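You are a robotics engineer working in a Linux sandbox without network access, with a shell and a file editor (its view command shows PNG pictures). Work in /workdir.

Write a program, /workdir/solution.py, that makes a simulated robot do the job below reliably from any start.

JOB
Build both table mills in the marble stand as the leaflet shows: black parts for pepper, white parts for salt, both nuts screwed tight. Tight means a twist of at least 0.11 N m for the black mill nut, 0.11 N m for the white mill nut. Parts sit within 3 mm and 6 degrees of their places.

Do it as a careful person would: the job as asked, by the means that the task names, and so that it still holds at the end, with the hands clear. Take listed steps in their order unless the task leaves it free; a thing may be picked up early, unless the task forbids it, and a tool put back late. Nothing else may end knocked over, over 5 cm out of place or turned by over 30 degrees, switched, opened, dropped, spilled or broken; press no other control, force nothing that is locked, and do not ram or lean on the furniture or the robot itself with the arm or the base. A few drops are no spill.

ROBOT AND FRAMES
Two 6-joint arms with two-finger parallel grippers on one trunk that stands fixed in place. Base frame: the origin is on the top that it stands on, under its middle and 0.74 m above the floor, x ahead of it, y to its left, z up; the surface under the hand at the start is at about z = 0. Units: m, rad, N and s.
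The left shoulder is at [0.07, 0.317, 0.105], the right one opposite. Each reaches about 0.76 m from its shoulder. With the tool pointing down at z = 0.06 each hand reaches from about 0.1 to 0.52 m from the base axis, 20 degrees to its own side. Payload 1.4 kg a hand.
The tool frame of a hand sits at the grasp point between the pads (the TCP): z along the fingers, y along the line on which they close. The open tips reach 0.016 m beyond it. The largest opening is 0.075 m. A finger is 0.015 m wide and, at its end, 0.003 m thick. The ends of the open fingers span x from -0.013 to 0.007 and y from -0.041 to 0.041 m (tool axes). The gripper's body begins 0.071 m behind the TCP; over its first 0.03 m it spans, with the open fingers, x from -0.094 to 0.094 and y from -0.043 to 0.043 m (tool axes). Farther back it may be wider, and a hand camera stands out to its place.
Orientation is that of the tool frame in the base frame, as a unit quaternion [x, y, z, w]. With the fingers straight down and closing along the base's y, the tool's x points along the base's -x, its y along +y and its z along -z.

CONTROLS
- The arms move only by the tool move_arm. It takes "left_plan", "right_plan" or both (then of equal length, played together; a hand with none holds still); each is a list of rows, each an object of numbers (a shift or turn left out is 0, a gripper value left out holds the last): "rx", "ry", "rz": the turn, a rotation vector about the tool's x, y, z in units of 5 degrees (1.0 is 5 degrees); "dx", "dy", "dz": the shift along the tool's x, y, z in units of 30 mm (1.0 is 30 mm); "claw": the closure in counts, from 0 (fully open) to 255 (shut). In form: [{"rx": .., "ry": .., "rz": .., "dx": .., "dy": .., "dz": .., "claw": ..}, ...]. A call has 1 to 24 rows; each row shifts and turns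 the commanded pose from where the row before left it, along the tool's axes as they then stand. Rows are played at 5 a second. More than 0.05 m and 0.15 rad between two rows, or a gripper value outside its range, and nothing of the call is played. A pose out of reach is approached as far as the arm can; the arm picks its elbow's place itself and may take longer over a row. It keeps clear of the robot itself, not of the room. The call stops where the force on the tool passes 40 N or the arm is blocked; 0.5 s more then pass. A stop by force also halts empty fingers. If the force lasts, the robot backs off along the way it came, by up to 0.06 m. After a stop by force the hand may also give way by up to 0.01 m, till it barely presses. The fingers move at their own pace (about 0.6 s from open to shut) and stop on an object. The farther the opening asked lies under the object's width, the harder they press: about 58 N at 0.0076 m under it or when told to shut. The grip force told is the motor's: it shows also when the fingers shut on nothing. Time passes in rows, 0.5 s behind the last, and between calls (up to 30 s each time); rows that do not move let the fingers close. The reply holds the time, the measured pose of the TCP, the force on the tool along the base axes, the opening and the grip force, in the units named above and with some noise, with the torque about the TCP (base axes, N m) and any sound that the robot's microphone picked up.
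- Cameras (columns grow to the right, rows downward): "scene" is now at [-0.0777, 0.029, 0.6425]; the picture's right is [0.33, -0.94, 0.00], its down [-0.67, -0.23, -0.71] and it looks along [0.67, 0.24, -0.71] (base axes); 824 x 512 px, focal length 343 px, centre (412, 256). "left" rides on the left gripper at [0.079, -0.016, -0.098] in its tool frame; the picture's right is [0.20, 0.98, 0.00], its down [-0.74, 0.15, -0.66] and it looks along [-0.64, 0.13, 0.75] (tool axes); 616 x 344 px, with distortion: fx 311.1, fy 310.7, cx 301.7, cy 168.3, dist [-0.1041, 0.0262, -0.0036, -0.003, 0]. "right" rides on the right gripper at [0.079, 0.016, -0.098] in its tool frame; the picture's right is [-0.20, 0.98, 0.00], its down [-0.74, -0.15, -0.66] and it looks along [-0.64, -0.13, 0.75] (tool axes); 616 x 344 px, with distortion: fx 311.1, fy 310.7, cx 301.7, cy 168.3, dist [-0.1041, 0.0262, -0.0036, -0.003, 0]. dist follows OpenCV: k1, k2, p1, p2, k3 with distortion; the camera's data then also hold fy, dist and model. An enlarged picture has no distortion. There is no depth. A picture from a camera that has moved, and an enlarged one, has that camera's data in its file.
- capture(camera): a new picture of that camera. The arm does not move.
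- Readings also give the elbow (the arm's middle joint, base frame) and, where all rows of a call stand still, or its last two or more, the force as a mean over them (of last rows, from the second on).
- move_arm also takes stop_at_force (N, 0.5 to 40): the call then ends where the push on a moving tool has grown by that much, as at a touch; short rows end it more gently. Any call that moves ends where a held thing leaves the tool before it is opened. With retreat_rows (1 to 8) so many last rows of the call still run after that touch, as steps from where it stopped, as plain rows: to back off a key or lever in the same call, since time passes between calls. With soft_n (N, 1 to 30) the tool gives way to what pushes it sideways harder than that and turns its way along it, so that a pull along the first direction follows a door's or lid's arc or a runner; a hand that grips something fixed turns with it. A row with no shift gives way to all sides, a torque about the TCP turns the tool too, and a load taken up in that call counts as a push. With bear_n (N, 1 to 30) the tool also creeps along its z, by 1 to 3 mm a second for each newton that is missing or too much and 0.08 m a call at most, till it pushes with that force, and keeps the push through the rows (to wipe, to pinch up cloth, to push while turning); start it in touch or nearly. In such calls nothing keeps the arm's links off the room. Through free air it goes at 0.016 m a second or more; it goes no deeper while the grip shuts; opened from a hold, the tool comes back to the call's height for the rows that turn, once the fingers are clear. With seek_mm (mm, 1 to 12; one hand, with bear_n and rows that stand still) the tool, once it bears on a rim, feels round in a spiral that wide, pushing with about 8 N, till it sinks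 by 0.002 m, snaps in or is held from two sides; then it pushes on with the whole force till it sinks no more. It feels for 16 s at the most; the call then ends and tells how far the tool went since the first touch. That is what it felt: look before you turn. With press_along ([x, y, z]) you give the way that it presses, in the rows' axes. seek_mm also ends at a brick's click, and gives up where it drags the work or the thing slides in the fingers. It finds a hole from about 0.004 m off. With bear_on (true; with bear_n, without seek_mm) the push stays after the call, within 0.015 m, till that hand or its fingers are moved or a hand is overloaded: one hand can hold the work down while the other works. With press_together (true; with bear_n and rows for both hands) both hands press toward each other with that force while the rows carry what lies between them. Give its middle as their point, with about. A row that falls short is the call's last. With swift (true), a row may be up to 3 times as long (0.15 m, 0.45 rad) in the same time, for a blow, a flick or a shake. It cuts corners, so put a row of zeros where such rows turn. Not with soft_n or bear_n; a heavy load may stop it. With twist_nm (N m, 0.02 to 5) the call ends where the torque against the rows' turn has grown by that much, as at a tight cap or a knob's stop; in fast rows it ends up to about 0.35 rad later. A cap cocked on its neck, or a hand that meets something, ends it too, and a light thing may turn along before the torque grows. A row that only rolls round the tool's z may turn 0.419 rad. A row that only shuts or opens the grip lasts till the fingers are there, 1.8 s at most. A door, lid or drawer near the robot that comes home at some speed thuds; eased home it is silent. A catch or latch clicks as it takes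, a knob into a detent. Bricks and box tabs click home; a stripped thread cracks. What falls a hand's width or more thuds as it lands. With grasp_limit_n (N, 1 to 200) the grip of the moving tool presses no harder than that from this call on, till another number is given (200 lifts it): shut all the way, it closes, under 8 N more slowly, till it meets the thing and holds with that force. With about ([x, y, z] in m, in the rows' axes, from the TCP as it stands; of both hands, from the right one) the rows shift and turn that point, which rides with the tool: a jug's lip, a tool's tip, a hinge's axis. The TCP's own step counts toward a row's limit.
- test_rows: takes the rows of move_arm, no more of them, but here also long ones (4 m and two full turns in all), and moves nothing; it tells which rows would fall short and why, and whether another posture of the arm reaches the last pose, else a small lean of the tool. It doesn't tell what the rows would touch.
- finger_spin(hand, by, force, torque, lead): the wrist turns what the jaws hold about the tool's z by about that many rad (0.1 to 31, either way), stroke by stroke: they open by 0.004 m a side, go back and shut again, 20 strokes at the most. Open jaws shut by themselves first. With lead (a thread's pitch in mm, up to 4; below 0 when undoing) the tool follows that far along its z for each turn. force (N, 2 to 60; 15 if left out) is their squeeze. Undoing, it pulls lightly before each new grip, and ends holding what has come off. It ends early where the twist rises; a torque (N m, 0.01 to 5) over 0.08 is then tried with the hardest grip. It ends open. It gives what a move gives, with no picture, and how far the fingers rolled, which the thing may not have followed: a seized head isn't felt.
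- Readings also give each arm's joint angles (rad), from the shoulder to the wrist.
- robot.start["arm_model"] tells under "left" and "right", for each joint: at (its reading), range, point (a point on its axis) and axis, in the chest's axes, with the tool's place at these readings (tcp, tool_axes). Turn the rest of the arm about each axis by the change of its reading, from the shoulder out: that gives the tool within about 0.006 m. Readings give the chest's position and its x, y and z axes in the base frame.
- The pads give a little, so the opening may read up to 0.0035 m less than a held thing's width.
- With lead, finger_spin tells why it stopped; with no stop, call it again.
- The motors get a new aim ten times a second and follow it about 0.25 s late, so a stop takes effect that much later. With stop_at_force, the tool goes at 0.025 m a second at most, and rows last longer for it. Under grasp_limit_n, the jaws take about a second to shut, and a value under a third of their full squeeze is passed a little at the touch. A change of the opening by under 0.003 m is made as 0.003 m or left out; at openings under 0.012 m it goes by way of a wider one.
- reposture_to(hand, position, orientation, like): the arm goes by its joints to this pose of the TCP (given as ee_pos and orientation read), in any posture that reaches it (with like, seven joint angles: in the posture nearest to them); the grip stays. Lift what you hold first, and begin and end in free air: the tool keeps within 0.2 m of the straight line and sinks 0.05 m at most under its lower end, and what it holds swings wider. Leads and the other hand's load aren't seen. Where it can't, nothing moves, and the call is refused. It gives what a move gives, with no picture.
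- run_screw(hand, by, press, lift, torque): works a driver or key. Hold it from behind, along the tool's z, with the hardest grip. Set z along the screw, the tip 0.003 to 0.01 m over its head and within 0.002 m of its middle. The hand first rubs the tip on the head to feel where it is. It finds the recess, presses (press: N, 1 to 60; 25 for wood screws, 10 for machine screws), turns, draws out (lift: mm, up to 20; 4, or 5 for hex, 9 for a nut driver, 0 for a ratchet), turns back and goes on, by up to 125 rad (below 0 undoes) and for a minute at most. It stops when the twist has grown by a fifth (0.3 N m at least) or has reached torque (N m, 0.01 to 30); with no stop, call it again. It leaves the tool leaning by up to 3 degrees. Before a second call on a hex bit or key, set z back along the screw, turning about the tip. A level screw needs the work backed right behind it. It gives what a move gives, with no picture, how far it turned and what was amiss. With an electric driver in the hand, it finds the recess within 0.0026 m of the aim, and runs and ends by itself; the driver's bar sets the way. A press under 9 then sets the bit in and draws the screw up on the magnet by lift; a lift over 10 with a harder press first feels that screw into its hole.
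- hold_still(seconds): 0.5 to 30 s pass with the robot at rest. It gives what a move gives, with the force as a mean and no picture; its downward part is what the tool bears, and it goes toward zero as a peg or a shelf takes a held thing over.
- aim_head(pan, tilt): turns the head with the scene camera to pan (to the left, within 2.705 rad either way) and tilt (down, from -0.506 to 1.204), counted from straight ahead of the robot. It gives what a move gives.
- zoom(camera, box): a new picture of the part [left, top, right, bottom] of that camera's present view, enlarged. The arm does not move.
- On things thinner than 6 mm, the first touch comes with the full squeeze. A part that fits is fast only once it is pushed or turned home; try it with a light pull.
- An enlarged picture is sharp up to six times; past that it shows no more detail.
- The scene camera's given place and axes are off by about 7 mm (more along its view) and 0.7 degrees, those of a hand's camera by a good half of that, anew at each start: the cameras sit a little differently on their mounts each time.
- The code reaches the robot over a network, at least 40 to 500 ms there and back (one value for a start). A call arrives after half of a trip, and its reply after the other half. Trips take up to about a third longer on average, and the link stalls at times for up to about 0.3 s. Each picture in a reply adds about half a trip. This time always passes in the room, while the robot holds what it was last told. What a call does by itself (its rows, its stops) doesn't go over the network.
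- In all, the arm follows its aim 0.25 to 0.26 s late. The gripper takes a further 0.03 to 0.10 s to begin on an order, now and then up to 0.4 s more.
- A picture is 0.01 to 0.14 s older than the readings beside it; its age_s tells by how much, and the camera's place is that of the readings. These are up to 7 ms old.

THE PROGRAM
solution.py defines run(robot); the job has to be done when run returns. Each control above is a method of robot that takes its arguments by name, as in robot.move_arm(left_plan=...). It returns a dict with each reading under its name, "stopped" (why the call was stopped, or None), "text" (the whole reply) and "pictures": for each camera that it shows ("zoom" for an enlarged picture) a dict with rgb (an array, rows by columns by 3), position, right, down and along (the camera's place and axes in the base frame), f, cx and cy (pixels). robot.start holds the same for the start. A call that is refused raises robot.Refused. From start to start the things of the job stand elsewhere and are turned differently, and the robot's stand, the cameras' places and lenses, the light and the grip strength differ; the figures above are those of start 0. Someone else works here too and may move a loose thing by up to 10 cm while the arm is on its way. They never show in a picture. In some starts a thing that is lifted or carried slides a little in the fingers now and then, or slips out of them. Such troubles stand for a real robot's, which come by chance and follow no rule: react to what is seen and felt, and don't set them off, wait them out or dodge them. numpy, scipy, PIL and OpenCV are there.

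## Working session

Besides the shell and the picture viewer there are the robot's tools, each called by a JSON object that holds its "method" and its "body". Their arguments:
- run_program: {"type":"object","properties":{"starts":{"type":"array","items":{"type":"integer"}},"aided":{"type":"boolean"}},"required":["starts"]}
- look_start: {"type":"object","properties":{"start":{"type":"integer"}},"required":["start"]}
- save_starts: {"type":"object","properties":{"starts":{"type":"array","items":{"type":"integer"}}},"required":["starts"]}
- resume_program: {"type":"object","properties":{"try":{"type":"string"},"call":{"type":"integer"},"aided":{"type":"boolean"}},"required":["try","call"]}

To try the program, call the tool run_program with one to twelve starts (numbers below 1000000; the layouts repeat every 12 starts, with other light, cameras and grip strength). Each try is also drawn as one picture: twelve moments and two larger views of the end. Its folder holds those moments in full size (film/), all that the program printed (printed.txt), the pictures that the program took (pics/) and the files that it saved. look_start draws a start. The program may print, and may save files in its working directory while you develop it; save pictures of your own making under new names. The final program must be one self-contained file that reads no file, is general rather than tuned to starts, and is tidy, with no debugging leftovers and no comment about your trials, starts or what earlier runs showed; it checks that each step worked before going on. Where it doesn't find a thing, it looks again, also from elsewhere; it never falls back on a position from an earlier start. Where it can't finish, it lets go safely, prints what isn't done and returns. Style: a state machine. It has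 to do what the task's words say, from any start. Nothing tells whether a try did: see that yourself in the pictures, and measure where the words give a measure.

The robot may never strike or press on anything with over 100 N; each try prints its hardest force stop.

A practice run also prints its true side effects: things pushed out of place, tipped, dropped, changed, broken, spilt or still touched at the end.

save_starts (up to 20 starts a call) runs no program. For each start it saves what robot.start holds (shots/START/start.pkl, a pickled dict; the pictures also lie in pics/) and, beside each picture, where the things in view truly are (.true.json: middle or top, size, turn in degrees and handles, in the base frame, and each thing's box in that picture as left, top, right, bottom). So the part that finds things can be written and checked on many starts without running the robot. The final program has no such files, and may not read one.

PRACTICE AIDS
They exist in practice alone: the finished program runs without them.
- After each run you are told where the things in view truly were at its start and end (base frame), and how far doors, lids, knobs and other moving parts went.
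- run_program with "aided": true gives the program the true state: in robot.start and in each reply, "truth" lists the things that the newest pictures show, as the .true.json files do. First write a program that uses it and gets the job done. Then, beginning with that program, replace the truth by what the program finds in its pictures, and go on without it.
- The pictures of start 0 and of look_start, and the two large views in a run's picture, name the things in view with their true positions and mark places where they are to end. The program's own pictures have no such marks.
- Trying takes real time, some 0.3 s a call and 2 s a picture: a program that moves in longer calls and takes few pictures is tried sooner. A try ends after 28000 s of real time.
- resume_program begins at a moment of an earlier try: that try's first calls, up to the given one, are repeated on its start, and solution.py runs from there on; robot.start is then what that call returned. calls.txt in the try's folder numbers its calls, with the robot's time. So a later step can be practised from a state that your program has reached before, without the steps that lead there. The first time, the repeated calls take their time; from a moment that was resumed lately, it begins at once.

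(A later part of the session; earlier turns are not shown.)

```bash
cd /workdir/dev; cat p8_pick.py
```

```text
# ---------------------------------------------------------------------------------- picking and putting down

HOLDS = {"jar": 0.076, "spring": 0.011, "ring": 0.012, "cone": 0.009, "crown": 0.025, "nut": 0.005}  # fingertips' height
TOPPLES = {"jar": 0.25, "spring": 0.55, "ring": 0.8, "cone": 0.5, "crown": 0.65, "nut": 0.8}   # tilts that it rights itself from
GRIP_FORCE = 30
# Heights of a part's underside over the well's floor: where it may catch on its way in, each with the
# play that it has there; and where it is let go.
GATES = {"jar": [(0.014, 1.2 * MM)], "spring": [(0.148, 1.5 * MM), (0.140, 0.7 * MM)],
         "ring": [(0.148, 4 * MM), (0.102, 0.95 * MM)], "cone": [(0.148, 1.5 * MM), (0.140, 0.6 * MM)],
         "crown": [(0.148, 4 * MM), (0.103, 1.2 * MM), (0.096, 0.7 * MM)], "nut": [(0.149, 1.2 * MM)]}
HOVERS = {kind: gates[0][0] + 0.025 for kind, gates in GATES.items()}
RELEASES = {"jar": 0.0, "spring": 0.112, "ring": 0.096, "cone": 0.120, "crown": 0.090, "nut": 0.146}


class Gone(Trouble):
    """A part is not where it was thought to be."""


def table_leans(kind, hold):
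    """The leans at which the hand can stand a part on the table that it holds at this height of it."""
    return np.arange(-0.5, 0.62 + 7.5 * (hold if kind == "jar" else SHAPES[kind].height / 2), 0.05)


def holds_on(thing):
    """The stretches of a part's height where the fingertips may take it; None for taking it by its ends."""
    height = thing.shape.height
    if thing.lying and thing.kind == "jar":
        return [(0.03, 0.078), (0.122, 0.138)]      # its body and its shaft
    if thing.lying:
        return [(height / 2,) * 2] + [None] * (thing.kind != "spring")
    return [(HOLDS[thing.kind] if thing.upright else height - HOLDS["nut" if height < 0.03 else thing.kind],) * 2]


def borne_out(fit, least):
    """Whether a close look shows the part. A spring's outline is faint, but its coils are full of detail."""
    if fit.shape is SHAPES["spring"]:
        return fit.score > least - 0.1 and fit.detail().mean() > (0.4 if fit.score > 0.65 else 0.8)
    return fit.score > least


class Grasp:
    """How an arm is to get at a part: with the tool at `pose` to grip it, or to push it from there by `stroke`.

    The hand takes its first look from `back` behind that pose.
    """

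    def __init__(self, arm, thing, pose, opening, back, stroke=None):
        self.arm, self.thing, self.pose, self.opening, self.back, self.stroke = arm, thing, pose, opening, back, stroke

    def goal(self):
        """The tool's pose in the arm's readings, going by where this arm last saw the part."""
        return self.thing.sightings.get(self.arm, self.thing.pose) * self.thing.pose.inverse() * self.pose

    def allowed(self, margin=0.0):
        """Whether the robot would make this grasp's moves, even if the part lay off by the margin."""
        self.arm.open(self.opening)
        goal = self.goal()
        shifts = [-goal.axis * self.back * t for t in (1, 0.5, 0)] + [level(angle) * margin for angle in TURNS[::6]]
        shifts += [UP * 0.03] if self.stroke is None else [self.stroke / 2, self.stroke]
        return self.arm.reaches([goal.shifted(shift) for shift in shifts])


class Picker:
    """Takes parts off the table and puts them down again."""

    STROKE = 0.055  # of a push

    def __init__(self, crew):
        self.crew, self.world = crew, crew.world
        self.whim = 0.0     # how much chance has a say in its choices, so that a failure does not repeat itself

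    def explore(self, rate, low, high, count):
        """Rates random points of a box, then more around the cheapest; gives the best free ones that differ in the tool's axes.

        `rate` takes an array for each of the box's sides, and gives arrays: cost, whether free, the tool's axes, and more.
        """
        points = self.crew.chance.uniform(low, high, (count, len(low)))
        ratings = rate(*points.T)
        for spread in (0.05, 0.02):
            seeds = points[np.argsort(ratings[0])[:25]].repeat(12, axis=0)
            more = np.clip(self.crew.chance.normal(seeds, spread * np.subtract(high, low)), low, high)
            points, ratings = np.vstack([points, more]), [np.concatenate(pair) for pair in zip(ratings, rate(*more.T))]
        cost, free, R, *rest = ratings
        free, chosen = np.nonzero(free)[0], []
        while len(free) and len(chosen) < 30:
            best = free[np.argmin(cost[free])]
            chosen.append([values[best] for values in (cost, R, *rest)])
            free = free[norm((R[free] - R[best]).reshape(-1, 9)) > 0.2]
        return chosen

    def leans_over(self, mill, kind, leans):
        """Which of these leans let the left hand bring a part over its mill, with its camera looking on from the side."""
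        steps = np.arange(0.1, 0.71, 0.05)
        R = pointing(*grid(TURNS, steps))
        tips = mill.well + UP * (HOLDS[kind] + HOVERS[kind])
        slack = self.crew.left.chain.solve(tips - R @ TIPS, R)[1].reshape(len(TURNS), -1)
        return np.interp(leans, steps, (slack > 0.15).sum(axis=0), left=0, right=0) >= (7 if kind == "nut" else 3)

    def planner_for(self, arm, thing, opening):
        floor = max(thing.pose.point(thing.shape.corners)[:, 2].min(), 0.0)
        return self.crew.planner(arm, opening, without=(thing, BOARD if floor > 0.005 else None, STAND if floor > 0.02 else None)), floor

    @staticmethod
    def unseen(arm, thing, p, R, solids):
        """For each pose of the tool, the share of the part that is hidden from the hand's camera."""
        eyes = p + R @ arm.camera.place
        solids = [(shape, pose) for shape, pose in solids if shape.gap(pose, thing.middle[None])[0] < 0.2]
        return np.mean([np.any([np.zeros(len(eyes))] + [shape.hides(pose, eyes, point) for shape, pose in solids], axis=0)
                        for point in thing.middle + circle(0, 0, 0.003, thing.shape.radius + 0.003)[:40:10]], axis=0)

    def grasps(self, arm, thing, mill, holds, cramped):
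        """This arm's best free grasps, as (cost, Grasp); each fits the part in or serves toward that.

        For a `cramped` place, the fingers open less, the hand may lean any way and it comes nearer for its first look.
        """
        shape, kind, axis = thing.shape, thing.kind, thing.pose.axis
        endwise, holds = holds is None, holds or (shape.height / 2,) * 2
        width, tall = shape.height if endwise else shape.width_at(holds[0]), kind == "jar" and thing.upright
        opening, back = min(width + (0.012 if cramped else 0.02), WIDEST), 0.055 if cramped and not tall else 0.08
        planner, floor = self.planner_for(arm, thing, opening)
        by_shaft, screens = bool(width < shape.radius), planner.solids
        planner.solids = screens + [(JAR_BODY, thing.pose)] * by_shaft

        def rate(yaw, lean, side, hold):
            R = pointing(bearing(axis) + np.pi * ((yaw > 0) + endwise / 2) if thing.lying else yaw, lean, side)
            depth = np.clip((shape.radius - 0.001 - 0.008 * np.abs(np.sin(lean))) / np.cos(lean), 0, 0.012) * thing.lying
            tips = thing.pose.p + axis * hold[:, None] + R[..., 2] * depth[:, None]
            if thing.upright:
                cost = np.abs(lean - 0.35) + 1.5 * ~(self.leans_over(mill, kind, lean) & (arm is self.crew.left))
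            elif endwise:
                cost = 4 + np.abs(lean - 0.3)
            else:
                up = -np.einsum("nij,i->nj", R, axis)
                wanted = np.arctan2(up[:, 0], up[:, 2])[:, None] + np.pi * np.arange(1 + shape.reversible)
                tilt = vec(*(np.abs(wrap(row[:, None] - table_leans(kind, height))).min() for row, height in zip(wanted, hold)))
                cost = 3 * tilt + 1.5 * (tilt > TOPPLES[kind]) + 0.6 * (thing.lying & shape.reversible & (lean < 0)) + by_shaft
            lower_tip = tips[:, 2] - floor - opening / 2 * np.abs(np.sin(side))
            p = tips + UP * np.maximum(0.003 * cramped - lower_tip, 0)[:, None] - R @ TIPS
            ways = [p - R[..., 2] * back * t for t in np.linspace(0, 1, 5)] + [p + UP * 0.03]
            q, slack, room = planner.judge(np.stack(ways, axis=1), R[:, None], floor)
            cost += planner.discomfort(slack, room) + 0.25 * np.abs(q[:, 0, 5]) + 3 * np.abs(side) + 0.5 * cramped
            cost += sum(1.5 * np.exp(-norm((R - other).reshape(-1, 9)) ** 2) for other in thing.shunned)
            free = room > -0.003
            cost[free] += 2 * sum(self.unseen(arm, thing, ways[k][free], R[free], screens) for k in (0, 4))
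            return cost, free, R, p

        least = 0.5 if tall else -0.8 if cramped else 0.1 if thing.upright else -0.5
        most, sway = (0.8, 0.5 * (not tall)) if cramped else (0.65, 0.0)
        found = self.explore(rate, (-np.pi, least, -sway, holds[0]), (np.pi, most, sway, holds[1]), 2400 if cramped else 400)
        return [(cost, Grasp(arm, thing, Pose(p, R), opening, back)) for cost, R, p in found]

    def push_offs(self, arm, thing):
        """This arm's best pushes with shut fingers that get a part more into the open, as (cost, Grasp)."""
        planner, floor = self.planner_for(arm, thing, 0.0)
        ways, body = np.array([level(angle) for angle in TURNS[::2]]), thing.pose.point(filling(thing.shape)[:, :3])
        path = body + (ways[:, None] * np.linspace(0, self.STROKE, 6)[:, None])[:, :, None]
        space = clearance(planner.solids, path, 0.003, most=0.06)
        centre = thing.pose.on_axis(min(thing.shape.height / 2, 0.045))
        awkward = np.abs(norm(centre + ways * self.STROKE * vec(0, 1)[:, None, None] - arm.chain.base) - 0.33)
        useful = (space.min(axis=1) > min(space[0, 0], 0.002) - 0.001) & (space[:, -1] > min(space[0, 0] + 0.008, 0.05))
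        useful &= awkward[1] < np.maximum(awkward[0] - 0.01, 0.17)

        def rate(number, yaw, lean, side, gap, aside):
            number = number.astype(int) % len(ways)
            way, R = ways[number], pointing(yaw, lean, side)
            gap = gap + ((centre - body) @ way.T).max(axis=0)
            p = at_height(centre, floor + 0.006) - way * gap[:, None] + np.cross(UP, way) * aside[:, None] * thing.shape.radius - R @ TIPS
            stations = [p - R[..., 2] * back for back in (0.06, 0.04, 0.02)] + [p + way * self.STROKE * t for t in (0, 0.3, 0.7, 1)]
            q, slack, room = planner.judge(np.stack(stations, axis=1), R[:, None], floor)
            on_part = clearance([(thing.shape, thing.pose)], *planner.chain.balls(q[:, :4], planner.carried)).min(axis=1)
            free = (room > -0.003) & (on_part > 0) & useful[number]
            cost = planner.discomfort(slack, room) - 40 * space[number, -1] + 10 * awkward[1, number] + 2 * np.abs(aside) + 10 * ~free
            cost[free] += 4 * self.unseen(arm, thing, stations[0][free], R[free], planner.solids)
            return cost, free, R, p, way

        found = self.explore(rate, (0, -np.pi, -0.65, -0.45, 0.011, -0.4), (len(ways), np.pi, 0.65, 0.45, 0.023, 0.4), 4000)
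        return [(cost, Grasp(arm, thing, Pose(p, R), 0.03, 0.06, way * self.STROKE)) for cost, R, p, way in found]

    def choose(self, things, mill):
        """The grasp of one of these parts that promises the least trouble; a push if none is free or many failed; else None."""
        pairs, chance = list(itertools.product(self.crew.arms, things)), self.crew.chance
        means = [(self.grasps(arm, thing, mill, holds, cramped) for arm, thing in pairs for holds in holds_on(thing) for cramped in (False, True)),
                 (self.push_offs(arm, thing) for arm, thing in pairs)]
        for offers in means[::-1 if min(len(thing.shunned) for thing in things) % 4 == 3 else 1]:
            offers = sorted(itertools.chain(*offers),
                            key=lambda offer: offer[0] + offer[1].thing.tries - offer[1].thing.score + self.whim * chance.random())
            for margin, (_, grasp) in itertools.product((0.007, 0.002), offers[:50]):
                if grasp.allowed(margin):
                    return grasp
        return None

    def shove(self, grasp):
        """Pushes a part out of a place where no grasp gets at it."""
        arm, thing = grasp.arm, grasp.thing
        if not self.find(grasp):
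            return
        start = grasp.goal()
        arm.open(0.0)
        arm.settle(start.shifted(-start.axis * 0.03), 0.002)
        if not arm.slide(start, step=0.005, stop_at_force=12):
            arm.slide(start.shifted(grasp.stroke), step=0.004, stop_at_force=12)
        arm.slide(arm.pose.shifted(-arm.pose.axis * 0.06), step=0.01)
        self.world.replace(thing, Thing(thing.kind, thing.colour, thing.pose.shifted(0.7 * grasp.stroke)))

    def look(self, arm, shape, guess, spread, tilt, others=()):
        view = arm.camera.look(guess.point(shape.corners), 1.5 * spread + 0.003)
        return Fit(view, shape, guess, spread, tilt, screens=arm.fingers() + list(others)).run()

    def furniture_by(self, thing, pose):
        """The furniture as placed for an arm that sees this part at this pose."""
        shift = pose.on_axis(thing.shape.height / 2) - thing.middle
        return [(shape, place.shifted(shift)) for shape, place in self.world.furniture()]

    def recognise(self, arm, thing):
        """Finds the part from where the hand waits; it may be of a like kind, or lie otherwise than was thought."""
        doubt, wire = 0.024 if thing.rough else 0.013, thing.kind == "spring"
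        guess = thing.sightings.get(arm, thing.pose)
        view = arm.camera.look(guess.point(thing.shape.corners), 3 * doubt)
        first = Fit(view, thing.shape, guess, lopsided(thing.middle - view.eye, doubt / 2, doubt), 0.07, arm.fingers()).run(4)
        view = arm.camera.look(first.pose.point(thing.shape.corners), 0.012 + thing.shape.radius / 2)
        middle = first.pose.on_axis(thing.shape.height / 2)
        screens = arm.fingers() + self.furniture_by(thing, first.pose)
        kinds = next(set(kinds) for kinds in Spot.KINDS.values() if thing.kind in kinds) & {kind for kind, _ in self.world.wanted()}
        fits = [(thing.kind, Fit(view, thing.shape, first.pose, 0.003, 0.04, screens).run())]
        large, spread = thing.shape.radius > 0.02, lopsided(middle - view.eye, 0.005, 0.004)
        for lying in (False, True):
            if fits[0][1].score > (0.65 if large else 0.8) and lying and not thing.lying and not wire:
                break
            for kind in [thing.kind] if lying or large else sorted(kinds):
                for axis, height in stances(kind, lying):
                    point = view.on_plane(view.project(middle), middle[2] - thing.rest_height + height)
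                    guess = Pose.along(point - axis * SHAPES[kind].height / 2, axis)
                    fits.append((kind, Fit(view, SHAPES[kind], guess, spread, vec(0.07, 0.07, 0.2), screens).run(3 if wire else 1)))
        merits = np.array([fit.evidence + 0.04 * (abs(fit.pose.axis @ thing.pose.axis) > 0.9) for _, fit in fits])
        if wire:    # the right pose of a spring is the one that takes in all its coils
            covered = np.array([fit.detail().sum() for _, fit in fits])
            merits += covered / (covered.max() + 1)
        self.fits = [fits[i] for i in np.argsort(-merits)]
        kind, fit = fits[np.argmax(merits)]
        if fit.share < (0.3 if kind == "jar" else 0.45) or not borne_out(fit, 0.55):
            raise Gone(f"the {thing} is not where it was seen")
        return Thing(kind, colour_of(fit, [thing.colour]), fit.pose, fit.score)

    def find(self, grasp):
        """Looks at the part from just behind the grasp; tells whether that is still good. If not, notes what was seen."""
        arm, thing = grasp.arm, grasp.thing
        thing.tries += 0.3
        thing.shunned.append(grasp.pose.R)
        arm.open(grasp.opening)
        goal = grasp.goal()
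        self.crew.travel(arm, arm.chain.solve(goal.p - goal.axis * grasp.back, goal.R)[0])
        seen = self.recognise(arm, thing)
        axis = seen.pose.axis * (-1 if seen.shape.reversible and seen.pose.axis @ thing.pose.axis < 0 else 1)
        off, surprise = seen.middle - thing.middle, norm(seen.middle - thing.sightings.get(arm, thing.pose).on_axis(thing.shape.height / 2))
        if str(seen) == str(thing) and angle_between(axis, thing.pose.axis) < 0.4 and norm(off) < (0.015 if thing.rough else 0.06):
            thing.sightings[arm] = thing.pose.turned(turn_onto(thing.pose.axis, axis), thing.middle).shifted(off)
            return surprise < 0.028 and grasp.allowed()
        if seen.among(other for other in self.world.loose if other is not thing and other.colour == seen.colour):
            raise Gone(f"the {thing} was mistaken for the {seen}")
        self.world.replace(thing, seen)
        return False

    def pick(self, grasp):
        """Goes to the part and takes it; tells whether it did."""
        arm, thing = grasp.arm, grasp.thing
        if not self.find(grasp):
            return False
        thing.opening = grasp.opening
        pose = thing.sightings.pop(arm)
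        self.close_in(arm, thing, pose, grasp.pose.inverse() * thing.pose, self.furniture_by(thing, pose))
        self.world.loose.remove(thing)
        arm.slide(arm.pose.shifted(UP * 0.03), step=0.008)
        arm.check_load()
        arm.review_grip()
        return True

    def close_in(self, arm, thing, pose, grip, screens):
        """Steers the open hand, by its camera, until the part lies in it as `grip` says, and shuts it."""
        for back in (0.035, 0.012, 0.0, 0.0, 0.0):
            goal = pose * grip.inverse()
            touched = arm.slide(goal.shifted(-goal.axis * back), step=0.008 if back else 0.004, stop_at_force=None if back > 0.02 else 12)
            fit = self.look(arm, thing.shape, pose, 0.005 if back > 0.02 else 0.003, 0.02, screens)
            if borne_out(fit, 0.45):
                pose = fit.pose
            elif back > 0.02 or touched or not borne_out(fit, 0.3):
                raise Trouble(f"the {thing} was lost from sight")
            miss = norm(arm.pose.local(pose.on_axis(thing.shape.height / 2)) - grip.on_axis(thing.shape.height / 2))
            if not back and miss < (0.003 if touched else 0.0013):
                break
        if miss > 0.005:
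            raise Trouble(f"the fingers did not get round the {thing}")
        arm.take(thing, pose, GRIP_FORCE)

    def resting_place(self, arm):
        """The tool's pose that stands the held part, as upright as it can, on a free spot that suits the left hand.

        A part that is going to topple is turned so that the next grasp can stand it up.
        """
        thing, world = arm.load, self.world
        shape, grip = thing.shape, arm.grip
        spots = np.stack(grid(np.arange(0.16, 0.5, 0.02), np.arange(-0.16, 0.6, 0.02), [0.012]), axis=1)
        reach = norm((spots - self.crew.left.chain.base)[:, :2])
        space = clearance(world.solids(), spots[:, None], shape.radius, most=0.07)
        merit = space - 0.2 * np.abs(reach - 0.33) - 0.05 * norm(spots - arm.pose.p)
        merit[(space < 0.02) | (reach < 0.2) | (reach > 0.5) | (norm(spots - arm.chain.base) > 0.58)] = -1
        order = np.argsort(-merit)[:60:3]
        leans = table_leans(thing.kind, grip.local(TIPS)[2])
        heights = pointing(0.0, leans)[:, 2] @ grip.axis
        leans = np.r_[leans[np.argsort(-(np.abs(heights) if shape.reversible else heights))[:4]], 0.3]
        number, yaw, lean = grid(order, TURNS[::2], leans)
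        R = pointing(yaw, lean)
        axis = R @ grip.axis
        tilt = np.arccos(np.abs(axis[:, 2]) if shape.reversible else axis[:, 2])
        cost = 4 * tilt - 20 * merit[number] + self.whim * self.crew.chance.random(len(R))
        planner, topples = self.crew.planner(arm, thing.opening), tilt > TOPPLES[thing.kind]
        if topples.any():
            next_grasps = [pointing(bearing(axis[topples]) + turn, tip)[:, None] for turn, tip in ((0.0, -0.5), (np.pi, 0.65))]
            worries = [planner.discomfort(*planner.judge(spots[number[topples], None] - axes @ TIPS + UP * np.c_[[0.02, 0.05]], axes)[1:])
                       for axes in next_grasps]
            cost[topples] += 2 + 2 * np.minimum(np.minimum(*worries), 2)
        p = spots[number] - R @ grip.on_axis(shape.height / 2)
        p[:, 2] = -(grip.point(shape.corners) @ R[:, 2].T).min(axis=0)
        ways = np.stack([p, p + UP * 0.025, p - R[..., 2] * 0.06], axis=1)
        q, slack, room = planner.judge(ways, R[:, None])
        best = np.argmin(cost + planner.discomfort(slack, room) + 0.25 * np.abs(q[:, 0, 5]))
        if room[best] < 0:
            raise Trouble(f"there is no free spot for the {thing}")
        return Pose(p[best], R[best])

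    def put_down(self, arm):
        """Stands the held part on the table; if it has turned in the fingers on the way, chooses its place anew."""
        thing = arm.load
        for _ in range(2):
            goal, grip = self.resting_place(arm), arm.grip
            self.crew.travel(arm, arm.chain.solve(goal.p + UP * 0.025, goal.R)[0])
            arm.review_grip()
            if angle_between(grip.axis, arm.grip.axis) < 0.1:
                break
        arm.settle(goal.shifted(UP * 0.014), 0.002)
        arm.slide(goal.shifted(-UP * 0.016), step=0.002, stop_at_force=6)
        thing.pose = arm.pose * arm.grip
        arm.let_go()
        arm.slide(arm.pose.shifted(-arm.pose.axis * 0.06), step=0.01)
        self.world.replace(None, thing)
```

```bash
cd /workdir/dev; cat p9_fit.py
```

```text
# ---------------------------------------------------------------------------------- fitting parts in

class Gauge:
    """Tells where a part is in its mill's frame. Each camera measures well across its line of sight."""

    def __init__(self, crew, mill, kind):
        self.crew, self.arm, self.mill, self.kind, self.part = crew, crew.left, mill, kind, SHAPES[kind]
        self.key = 0.044 if kind == "crown" else 0.0        # the height on the part that has to meet its mate
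        self.cameras, self.vantages = [self.arm.camera], []
        self.seen, self.bias = {}, {}       # by camera: where it sees the mill, and how it misplaces the held part
        self.place, self.scores = None, []  # of the last reading
        self.frame = Pose(mill.well)        # the mill, in the left arm's readings
        self.neighbours = [(other.shape, Pose(other.well - mill.well)) for other in crew.world.mills if other.parts and other is not mill]
        place = crew.world.stand.shifted(-mill.well)
        stand = Block(place.point(STAND.corners) / MM, [(place.point(line) / MM, weight) for line, weight in STAND.lines])
        if kind == "jar":
            self.base, self.span, self.marks = stand, (-0.02, 0.02), np.array(circle(0, 0, 0.01, 0.05))
        else:
            self.base = mill.shapes[STEPS.index(kind) - 1]
            self.span, self.marks = (0.02, 0.16), np.array(circle(0, 0, 0.07, 0.028) + circle(0, 0, 0.15, 0.02))
        self.scene = Group([(self.base, ORIGIN)] + self.neighbours + [(stand, ORIGIN)] * (kind != "jar"))

    def expected(self):
        return self.frame.inverse() * self.arm.pose * self.arm.grip

    def fingers(self, place):
        """The left fingers for a camera that sees the mill at `place`."""
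        return [(shape, place * self.frame.inverse() * pose) for shape, pose in self.arm.fingers()]

    def screens(self, camera, place):
        """What may hide mill or part from this camera, which sees the mill at `place`."""
        return [(shape, place * pose) for shape, pose in self.neighbours] + [self.arm.body(0.7)] * (camera is self.crew.head)

    def fit_mill(self, camera, part, close, guesses):
        """Fits the mill, in a picture that also holds the part, by guesses of (pose, spread, tilt) until one does well."""
        place, spread, _ = guesses[0]
        part = place * part
        marks = [part.on_axis(-0.025), part.on_axis(0.028), place.on_axis(GATES[self.kind][0][0] - 0.02)] if close else place.point(self.marks)
        view = camera.look(np.vstack([marks, part.point(self.part.corners)]), 2 * np.max(spread))
        screens = self.screens(camera, place) + self.fingers(place) + [(self.part, part)]
        best = None
        for guess in guesses:
            if best is None or best.score < 0.75:
                fit = Fit(view, self.base, *guess, screens, self.span).run()
                best = fit if best is None or fit.score > best.score + 0.06 else best
        return best

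    def first_sight(self, camera, part):
        """Guesses for the mill, from a picture of the stand with all that is in it. A camera errs most in where it points."""
        own = camera is self.arm.camera
        well = self.frame if own else Pose(self.mill.well)
        view = camera.look(well.point(self.scene.corners), 0.02)
        screens = self.fingers(well) + [(self.part, well * part)] + [self.arm.body(0.7)] * (not own)
        pose = rough_fit(view, self.scene, well, screens, np.mean(self.span)).pose
        aimed = well.turned(turn_onto(*(place.on_axis(np.mean(self.span)) - view.eye for place in (well, pose))), view.eye)
        sight = aimed.p - view.eye
        return [(aimed, lopsided(sight, 0.008, 0.003), lopsided(sight, 0.05, 0.03)), (pose, 0.003, 0.02)][::-1 if own else 1]

    def find_mill(self, camera, part):
        """The fit of the mill for this camera; the part should be at this pose on it."""
        own = camera is self.arm.camera
        if camera not in self.seen:
            fit = self.fit_mill(camera, part, False, self.first_sight(camera, part))
            self.seen[camera] = fit.pose
        elif own:
            fit = self.fit_mill(camera, part, False, [(self.frame, 0.003, 0.015)])
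        if not own:
            guesses = [(self.seen[camera], vec(0.002, 0.002, rise), 0.004) for rise in (0.0004, 0.003)]
            fit = self.fit_mill(camera, part, self.kind != "jar", guesses)
        if fit.score < 0.45:
            del self.seen[camera]
            return None
        self.seen[camera] = fit.pose
        self.frame = fit.pose if own else self.frame
        return fit

    def find_hand(self, camera, base, spread):
        """Where the mill would be, going by the left fingers in the picture of another camera; None if they do not show."""
        tool = base.pose * self.frame.inverse() * self.arm.pose
        shape = finger_pair(1 if tool.local(base.view.eye)[1] > 0 else -1, self.arm.opening)
        screens = self.screens(camera, base.pose) + [(self.base, base.pose), (self.part, base.pose * self.expected())]
        fit = self.hand = Fit(base.view, shape, tool, spread, 0.015, screens).run()
        return fit.pose * tool.inverse() * base.pose if fit.score > 0.5 else None

    def find_part(self, camera, base, guess, sights, held):
        """Fits the part in the mill's picture; near the line on which another camera saw it, if one did."""
        shape, jar = self.part, self.kind == "jar"
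        narrow, wide, tilt = (0.008, 0.014, 0.1) if jar else (0.003, 0.012, 0.04)
        for guess, eye, _ in list(sights.values())[:1]:
            line = base.pose.R @ (guess.p - eye)
            narrow, wide, tilt = lopsided(line, 0.003, 0.001), lopsided(line, 0.012, 0.002), 0.03
            if self.kind == "spring" and held:
                shape, narrow = SPRING_END, narrow + lopsided(base.pose.axis, 0.0015, 0.0)
        hand = held and not jar and self.find_hand(camera, base, wide)
        place = hand or base.pose
        screens = self.screens(camera, base.pose) + self.fingers(place) + [(self.base, base.pose)]
        trusted = hand or jar or not held or len(self.scores) > 1
        for spread, least in [(narrow, 0.36 if held and (jar or shape is SPRING_END) else 0.42)] * bool(trusted) + [(wide, 0.52)] * held:
            fit = Fit(base.view, shape, place * guess, spread, tilt, screens).run()
            if fit.score > least:
                return fit
        return None

    def read(self, resting=None):
        """The part's pose: of the held part, or of one that should be `resting` at this height."""
        arm, sights, held = self.arm, {}, resting is None
        expected = self.expected if held else lambda: Pose(UP * resting)
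        for camera in self.cameras:
            own = camera is arm.camera
            if own and self.kind == "jar":
                if held:
                    arm.review_grip()
                continue
            base = self.find_mill(camera, expected())
            if own and held:
                part = arm.review_grip([(self.base, self.frame)])
            else:
                part = base and self.find_part(camera, base, expected(), sights, held)
            if base and part:
                sights[camera] = base.pose.inverse() * part.pose, base.pose.local(base.view.eye), min(base.score, part.score)
            self.log(camera, base, base and part)
        self.scores = [score for *_, score in sights.values()]
        if not sights:
            raise Gone(f"the {self.kind} is not seen at the {self.mill}")
        if held and len(sights) == 1:
            sights = {camera: (pose.shifted(-self.bias.get(camera, np.zeros(3))), *rest) for camera, (pose, *rest) in sights.items()}
        pose = self.place = self.fuse(sights.values(), expected(), 0.004 if held else 0.0005 if self.kind == "nut" else 0.0015)
        if held:
            if len(sights) > 1:
                self.bias = {camera: seen.on_axis(self.key) - pose.on_axis(self.key) for camera, (seen, *_) in sights.items()}
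            part = arm.pose * arm.grip
            self.frame = Pose.along(part.p, self.frame.R @ (expected().axis + UP - pose.axis))
            self.frame = self.frame.shifted(part.on_axis(self.key) - self.frame.point(pose.on_axis(self.key)))
        return pose

    def log(self, *a):
        pass

    def fuse(self, sights, prior, play):
        """Joins the cameras' poses, each weighed by what it can tell, with a prior that has `play` sideways."""
        weights = [np.diag(1 / vec(play, play, 0.006) ** 2)], [np.eye(3) / 0.06 ** 2]
        values = [prior.on_axis(self.key)], [prior.axis]
        for pose, eye, score in sights:
            distance, way = norm(pose.p - eye), unit(pose.on_axis(self.key) - eye)
            along, sideways = np.outer(way, way), np.outer(*[unit(np.cross(way, UP))] * 2)
            weights[0].append(score ** 2 * ((np.eye(3) - along) / (0.00015 + 0.0005 * distance) ** 2 + along / (0.015 * distance) ** 2))
            weights[1].append(score ** 2 * (sideways / 0.01 ** 2 + (np.eye(3) - sideways) / 0.04 ** 2))
            values[0].append(pose.on_axis(self.key))
            values[1].append(pose.axis)
        point, axis = (np.linalg.solve(sum(W), sum(w @ v for w, v in zip(W, V))) for W, V in zip(weights, values))
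        return Pose.along(point - unit(axis) * self.key, unit(axis))

    @property
    def spot(self):
        """How far off the mill's axis the part was last seen."""
        return at_height(self.place.on_axis(self.key), 0)

    def tool_for(self, height, spot):
        """The tool's pose that brings the held part squarely to this height."""
        held = self.arm.pose * self.arm.grip
        turn, key = turn_onto(held.axis, self.frame.axis), held.on_axis(self.key)
        turn *= np.clip(1 - 0.012 / (norm(turn) + 1e-9), 0, 1)
        return self.arm.pose.turned(turn, key).shifted(spot + UP * (height + self.key) - self.frame.local(key))


class Aim:
    """Where a mill's axis lies in a gauge's readings, which are a little off; each try at a gate tells more."""

    SPOTS = np.stack(grid(*[np.linspace(-4, 4, 33) * MM] * 2, [0.0]), axis=1)

    def __init__(self):
        self.belief = (1 + (norm(self.SPOTS) / (1.6 * MM)) ** 2) ** -2.5

    def chances(self, spots, play):
        """Of getting through from each of these spots, for each place that the axis may have."""
        return 0.5 + 0.5 * np.tanh((play - cdist(spots, self.SPOTS)) / (0.5 * MM))

    def best(self, play):
        return self.SPOTS[np.argmax(self.chances(self.SPOTS, play) @ self.belief)]

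    def note(self, spot, play, passed):
        chance = self.chances(spot[None], play)[0]
        self.belief *= 0.15 + (chance if passed else 1 - chance)


class Fitter:
    """Fits the part in the left hand into its mill, and screws nuts down."""

    PUSH = 0.0055       # how far past a gate a part is told to go
    SAFE = 20           # N; the force that stops a part's moves over a mill
    SWING = 1.6         # of one stroke at a nut
    NUT_HOLD, NUT_OPENING = 0.007, 0.04

    def __init__(self, crew):
        self.crew, self.world, self.arm = crew, crew.world, crew.left

    def berth(self, mill, kind, grip):
        """A posture that holds a part, gripped like this, over its mill; None if there is none."""
        if grip.axis[2] > -0.7 or grip.axis[0] > 0.05 or abs(grip.local(TIPS)[2] - HOLDS[kind]) > 0.015:
            return None
        spins = TURNS + self.crew.chance.uniform(0, 0.17)
        stations = [(HOVERS[kind], 0.0), (GATES[kind][0][0], 0.0), (RELEASES[kind] + 0.003, 0.0)]
        stations += [(SEATS[kind], -self.SWING * share) for share in (0.33, 0.67, 1.0)] * (kind == "nut")
        upright = Pose.along(np.zeros(3), grip.axis).R.T
        R = np.array([[rot(UP * (spin + swing)) @ upright for _, swing in stations] for spin in spins])
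        p = mill.well + np.array([UP * height for height, _ in stations]) - R @ grip.p
        planner = self.crew.planner(self.arm, 2 * SHAPES[kind].radius + 0.02, without=(mill, STAND))
        q, slack, room = planner.judge(p, R)
        cost = planner.discomfort(slack, room) + 0.5 * np.abs(q[:, 0, 5] + q[:, -1, 5])
        if kind == "jar":
            cost += 1.5 * planner.hiding(q[:, 1], mill.well + circle(0, 0, 0.014, 0.04)[::4], self.crew.head.whole.eye)
        else:
            cost += 0.8 * unit(R[:, 0] @ self.arm.camera.sight * vec(1, 1, 0))[:, 1] ** 2     # the right camera looks along y
        return q[np.argmin(cost), 0] if room[np.argmin(cost)] > 0 else None

    def approach(self, mill, kind, posture):
        """Brings the left hand over a mill and has that watched."""
        self.crew.travel(self.arm, posture)
        gauge = Gauge(self.crew, mill, kind)
        self.watch(gauge)
        return gauge

    def watch(self, gauge):
        """Brings the right hand's camera to a new place from which it sees the mill from the side; if need be, the head helps."""
        crew, mill, jar = self.crew, gauge.mill, gauge.kind == "jar"
        heights = (0.1, 0.125, 0.148, 0.155 + gauge.part.height / 2)
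        points = mill.well + (circle(0, 0, 0.014, 0.03)[:40:5] if jar else [(0.02 * (-1) ** i, 0, z) for i, z in enumerate(heights)])
        screens = self.world.solids(without=(mill, STAND)) + [self.arm.body(0.5)]
        screens += [(drum(18, 160), Pose(other.well)) for other in self.world.mills if other.parts and other is not mill]
        partner = crew.head.whole.eye if jar else self.arm.pose.point(self.arm.camera.place)
        for leans in ((0.25, 0.4, 0.55), (0.6, 0.75, 0.9))[not jar:]:
            posture = crew.planner(crew.right, WIDEST).vantage(points, screens, leans, partner, gauge.vantages)
            if posture is not None:
                break
        helpers = [crew.right.camera] * (posture is not None) + [crew.head] * (jar or posture is None or len(gauge.vantages) > 0)
        gauge.cameras, gauge.seen = [self.arm.camera] + helpers, {}
        if posture is not None:
            crew.right.open(WIDEST)
            crew.travel(crew.right, posture)
            gauge.vantages.append(crew.right.pose.point(crew.right.camera.place))

    def hover(self, mill, kind, height):
        """Opens the left hand; gives a posture over the mill from which it could grip this part at this height of it."""
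        self.arm.open(2 * SHAPES[kind].radius + 0.02)
        for lean in (0.35, 0.45, 0.55, 0.65)[kind == "jar":]:
            posture = self.berth(mill, kind, tips_at(UP * height, pointing(0.0, lean)).inverse())
            if posture is not None:
                return posture
        raise Trouble(f"the left hand cannot get at the {kind} of the {mill}")

    def move_part(self, gauge, height, aim):
        """Moves the part to this height and toward the aim; a small miss only in part, as the joints stick and slip."""
        miss = gauge.spot - aim
        self.arm.slide(gauge.tool_for(height, aim + 0.3 * miss * (norm(miss) < 0.0025)), step=0.006, stop_at_force=self.SAFE)
        self.arm.check_load()
        gauge.read()

    def align(self, gauge, gate, aim, play):
        """Brings the part in line just over a gate, sinking a little with each correction."""
        tolerance = max(0.8 * play, 0.9 * MM)
        for clear in (0.011, 0.008, 0.006, 0.005, 0.004, 0.004, 0.004, None):
            miss, tilt, over = norm(gauge.spot - aim), angle_between(gauge.place.axis, UP), gauge.place.p[2] - gate
            if max(miss / tolerance, tilt / 0.035) < (1 if clear else 2.5) and 0.001 < over < 0.009:
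                return
            if clear:
                self.move_part(gauge, gate + np.clip(over, 0.004, clear), aim)
        raise Trouble(f"the {gauge.kind} does not come in line with the {gauge.mill}")

    def peck(self, gauge, rise, shift, sink):
        """Lifts the part, shifts it and pushes it down, by steps from where the arm was told to be; tells whether the force stopped that."""
        steps = [UP * rise * t for t in (0, 0.5, 1)] + [shift + UP * (rise - sink * t) for t in (0, 0, 0.4, 0.7, 1)]
        stopped = self.arm.play(self.arm.rows([self.arm.pose.shifted(step) for step in steps]), stop_at_force=self.SAFE)
        self.arm.check_load()
        gauge.read()
        return stopped

    def pass_gate(self, gauge, gate, play, aim):
        """Tries the part at a gate with short pushes, each time where it most likely gets through."""
        for _ in range(4):
            self.align(gauge, gate, aim.best(play), play)
            if play > 3 * MM:
                return
            rise, sink = 0.0, gauge.place.p[2] - gate + self.PUSH
            for _ in range(4):
                stopped = self.peck(gauge, rise, 0.8 * (aim.best(play) - gauge.spot), sink)
                passed = gauge.place.p[2] < gate - 0.002
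                aim.note(gauge.spot, play, passed)
                if passed:
                    return
                if stopped:
                    break
                rise = sink = self.PUSH + 0.004
            self.lift(gauge, 0.005 + self.PUSH * (not stopped))
        raise Trouble(f"the {gauge.kind} keeps catching on the {gauge.mill}")

    def lift(self, gauge, rise):
        self.arm.slide(self.arm.pose.shifted(UP * rise), step=0.004)
        gauge.read()

    def sight(self, gauge):
        """The first reading of the held part; one that goes onto a shaft needs two cameras."""
        for attempt in range(5):
            if attempt in (2, 4):
                self.watch(gauge)
            self.arm.check_load()
                gauge.read()
            if len(gauge.scores) > (gauge.kind != "jar"):
                return gauge.place
        raise Trouble(f"no two cameras see the {gauge.kind} over the {gauge.mill}")

    def insert(self, gauge):
        """Takes the part through its gates and down to where it is let go, the higher the more it has slid up in the fingers."""
        kind, aim, height = gauge.kind, Aim(), self.sight(gauge).p[2]
        for gate, play in GATES[kind]:
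            if gate < height + 0.003:
                self.pass_gate(gauge, gate, play, aim)
        slid = np.clip(HOLDS[kind] - self.arm.grip.local(TIPS)[2], 0, 0.005) * (kind in ("spring", "cone"))
        if gauge.place.p[2] > RELEASES[kind] + slid + 0.0015:
            self.arm.slide(gauge.tool_for(RELEASES[kind] + slid - 0.001, (gauge.spot + aim.best(play)) / 2), step=0.004, stop_at_force=12)

    def fit_in(self, gauge):
        arm, kind = self.arm, gauge.kind
        self.insert(gauge)
        if kind == "nut":
            self.start_thread(gauge)
        arm.let_go()
        gauge.mill.add(kind)
        if kind != "nut":
            arm.slide(arm.pose.shifted(-arm.pose.axis * 0.05), step=0.008)

    @staticmethod
    def seated(gauge):
        """Whether the part that was let go sits in its place, rather than at a gate."""
        low = SEATS[gauge.kind]
        high, places = RELEASES["nut"] if gauge.kind == "nut" else low, {}
        for height in [high] + [gate for gate, _ in GATES[gauge.kind] if gate > high + 0.005]:
            if max(places, default=0.0) < 1.2:
                    place = gauge.read(resting=height)
                    places[sum(gauge.scores) + 0.1 * (height == high)] = place
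        if not places:
            raise Gone(f"the {gauge.kind} is not seen on the {gauge.mill}")
        place = gauge.place = places[max(places)]
        return low - 0.004 < place.p[2] < high + 0.003 and norm(place.p[:2]) < 0.004 and angle_between(place.axis, UP) < 0.1

    def arc(self, frame, angle, step):
        """The poses that turn the hand about the mill's axis."""
        return [self.arm.pose.turned(frame.axis * turn, frame.p) for turn in np.linspace(0, angle, int(abs(angle) / step) + 2)]

    def pressed_stroke(self, frame, press, twist):
        """Presses the held nut along the mill's axis and turns it; tells whether the twist stopped that at once."""
        arm, before = self.arm, self.arm.pose
        down = [float(v) for v in -frame.axis @ arm.pose.R]
        stopped = arm.play(arm.rows([arm.pose] * 5 + self.arc(frame, -self.SWING, 0.085)), bear_n=press, press_along=down, twist_nm=twist)
        if not stopped:
            arm.slide(arm.pose.shifted(UP * press * 0.4 * MM))
        self.turned = norm(rotvec_of(arm.pose.R @ before.R.T))
        return stopped and self.turned < 0.35

    def start_thread(self, gauge):
        """Turns the nut onto its thread, and tries it with a light pull."""
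        self.pressed_stroke(gauge.frame, 5, 0.3)
        self.arm.check_load()
        self.arm.slide(self.arm.pose.shifted(UP * 0.004), step=0.002, stop_at_force=10)
        if gauge.read().p[2] > RELEASES["nut"] + 0.0015:
            raise Trouble(f"the nut did not take the thread of the {gauge.mill}")
        self.arm.slide(self.arm.pose.shifted(-UP * 0.003), step=0.002, stop_at_force=8)

    def aim_at_nut(self, gauge, height, axes):
        """Sets the open fingers round the nut; tells how high the nut is."""
        for _ in range(5):
            height = gauge.read(resting=height).p[2]
            goal = tips_at(gauge.frame.on_axis(height + self.NUT_HOLD), axes)
            miss = norm(goal.p - self.arm.pose.p)
            if miss > 0.0015:
                self.arm.slide(goal, step=0.005, stop_at_force=12 if miss > 0.004 else None)
            if miss < 0.004 and norm(goal.p - self.arm.pose.p) < 0.002:
                return height
        raise Trouble(f"the fingers do not get round the nut of the {gauge.mill}")

    def screw(self, mill):
        """Runs the nut down with light strokes; then presses, so that the jar holds, and turns till the twist rises."""
        self.crew.travel(self.arm, self.hover(mill, "nut", self.NUT_HOLD))
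        arm, gauge = self.arm, Gauge(self.crew, mill, "nut")
        arm.open(self.NUT_OPENING)
        heights = [gauge.read(resting=RELEASES["nut"] - 0.003).p[2]]
        axes = rot(turn_onto(UP, gauge.frame.axis)) @ arm.pose.R
        heights.append(self.aim_at_nut(gauge, heights[-1], axes))
        while heights[-1] > SEATS["nut"] + 0.0011 and (len(heights) < 8 or heights[-1] < heights[-7] - 0.0005):
            arc = self.arc(gauge.frame, -self.SWING, 0.146)
            arm.play([arm.claw_row(0.0), *arm.rows(arc), arm.claw_row(self.NUT_OPENING), *arm.rows(arc[::-1])], grasp_limit_n=GRIP_FORCE)
            self.report(heights[-1], False, False)
            heights.append(self.aim_at_nut(gauge, heights[-1], axes))
        stops, nut = 0, Thing("nut", mill.colour, Pose(mill.well))
        for press in np.minimum(np.linspace(13, 25, 30), 19):
            arm.take(nut, gauge.frame * Pose(UP * heights[-1]), GRIP_FORCE + 10)
            stops = stops + 1 if self.pressed_stroke(gauge.frame, press, 0.33) else 0
            self.report(heights[-1], press, stops)
            arm.open(self.NUT_OPENING)
            arm.load = None
            if stops == 2:
                if heights[-1] > SEATS["nut"] + 0.002:
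                    raise Trouble(f"the nut of the {mill} jams above its seat")
                arm.slide(arm.pose.shifted(0.04 * UP - 0.02 * arm.pose.axis), step=0.01)
                mill.tight = True
                return
            back = rotvec_of(axes @ arm.pose.R.T) @ gauge.frame.axis
            lift = UP * max(0.0, heights[-1] + self.NUT_HOLD + 0.002 - gauge.frame.local(arm.pose.point(TIPS))[2])
            arm.play(arm.rows([arm.pose] + [pose.shifted(lift) for pose in self.arc(gauge.frame, back, 0.146)]))
            heights.append(self.aim_at_nut(gauge, heights[-1], axes))
        raise Trouble(f"the nut of the {mill} does not get tight")

    def report(self, *a):
        pass
```

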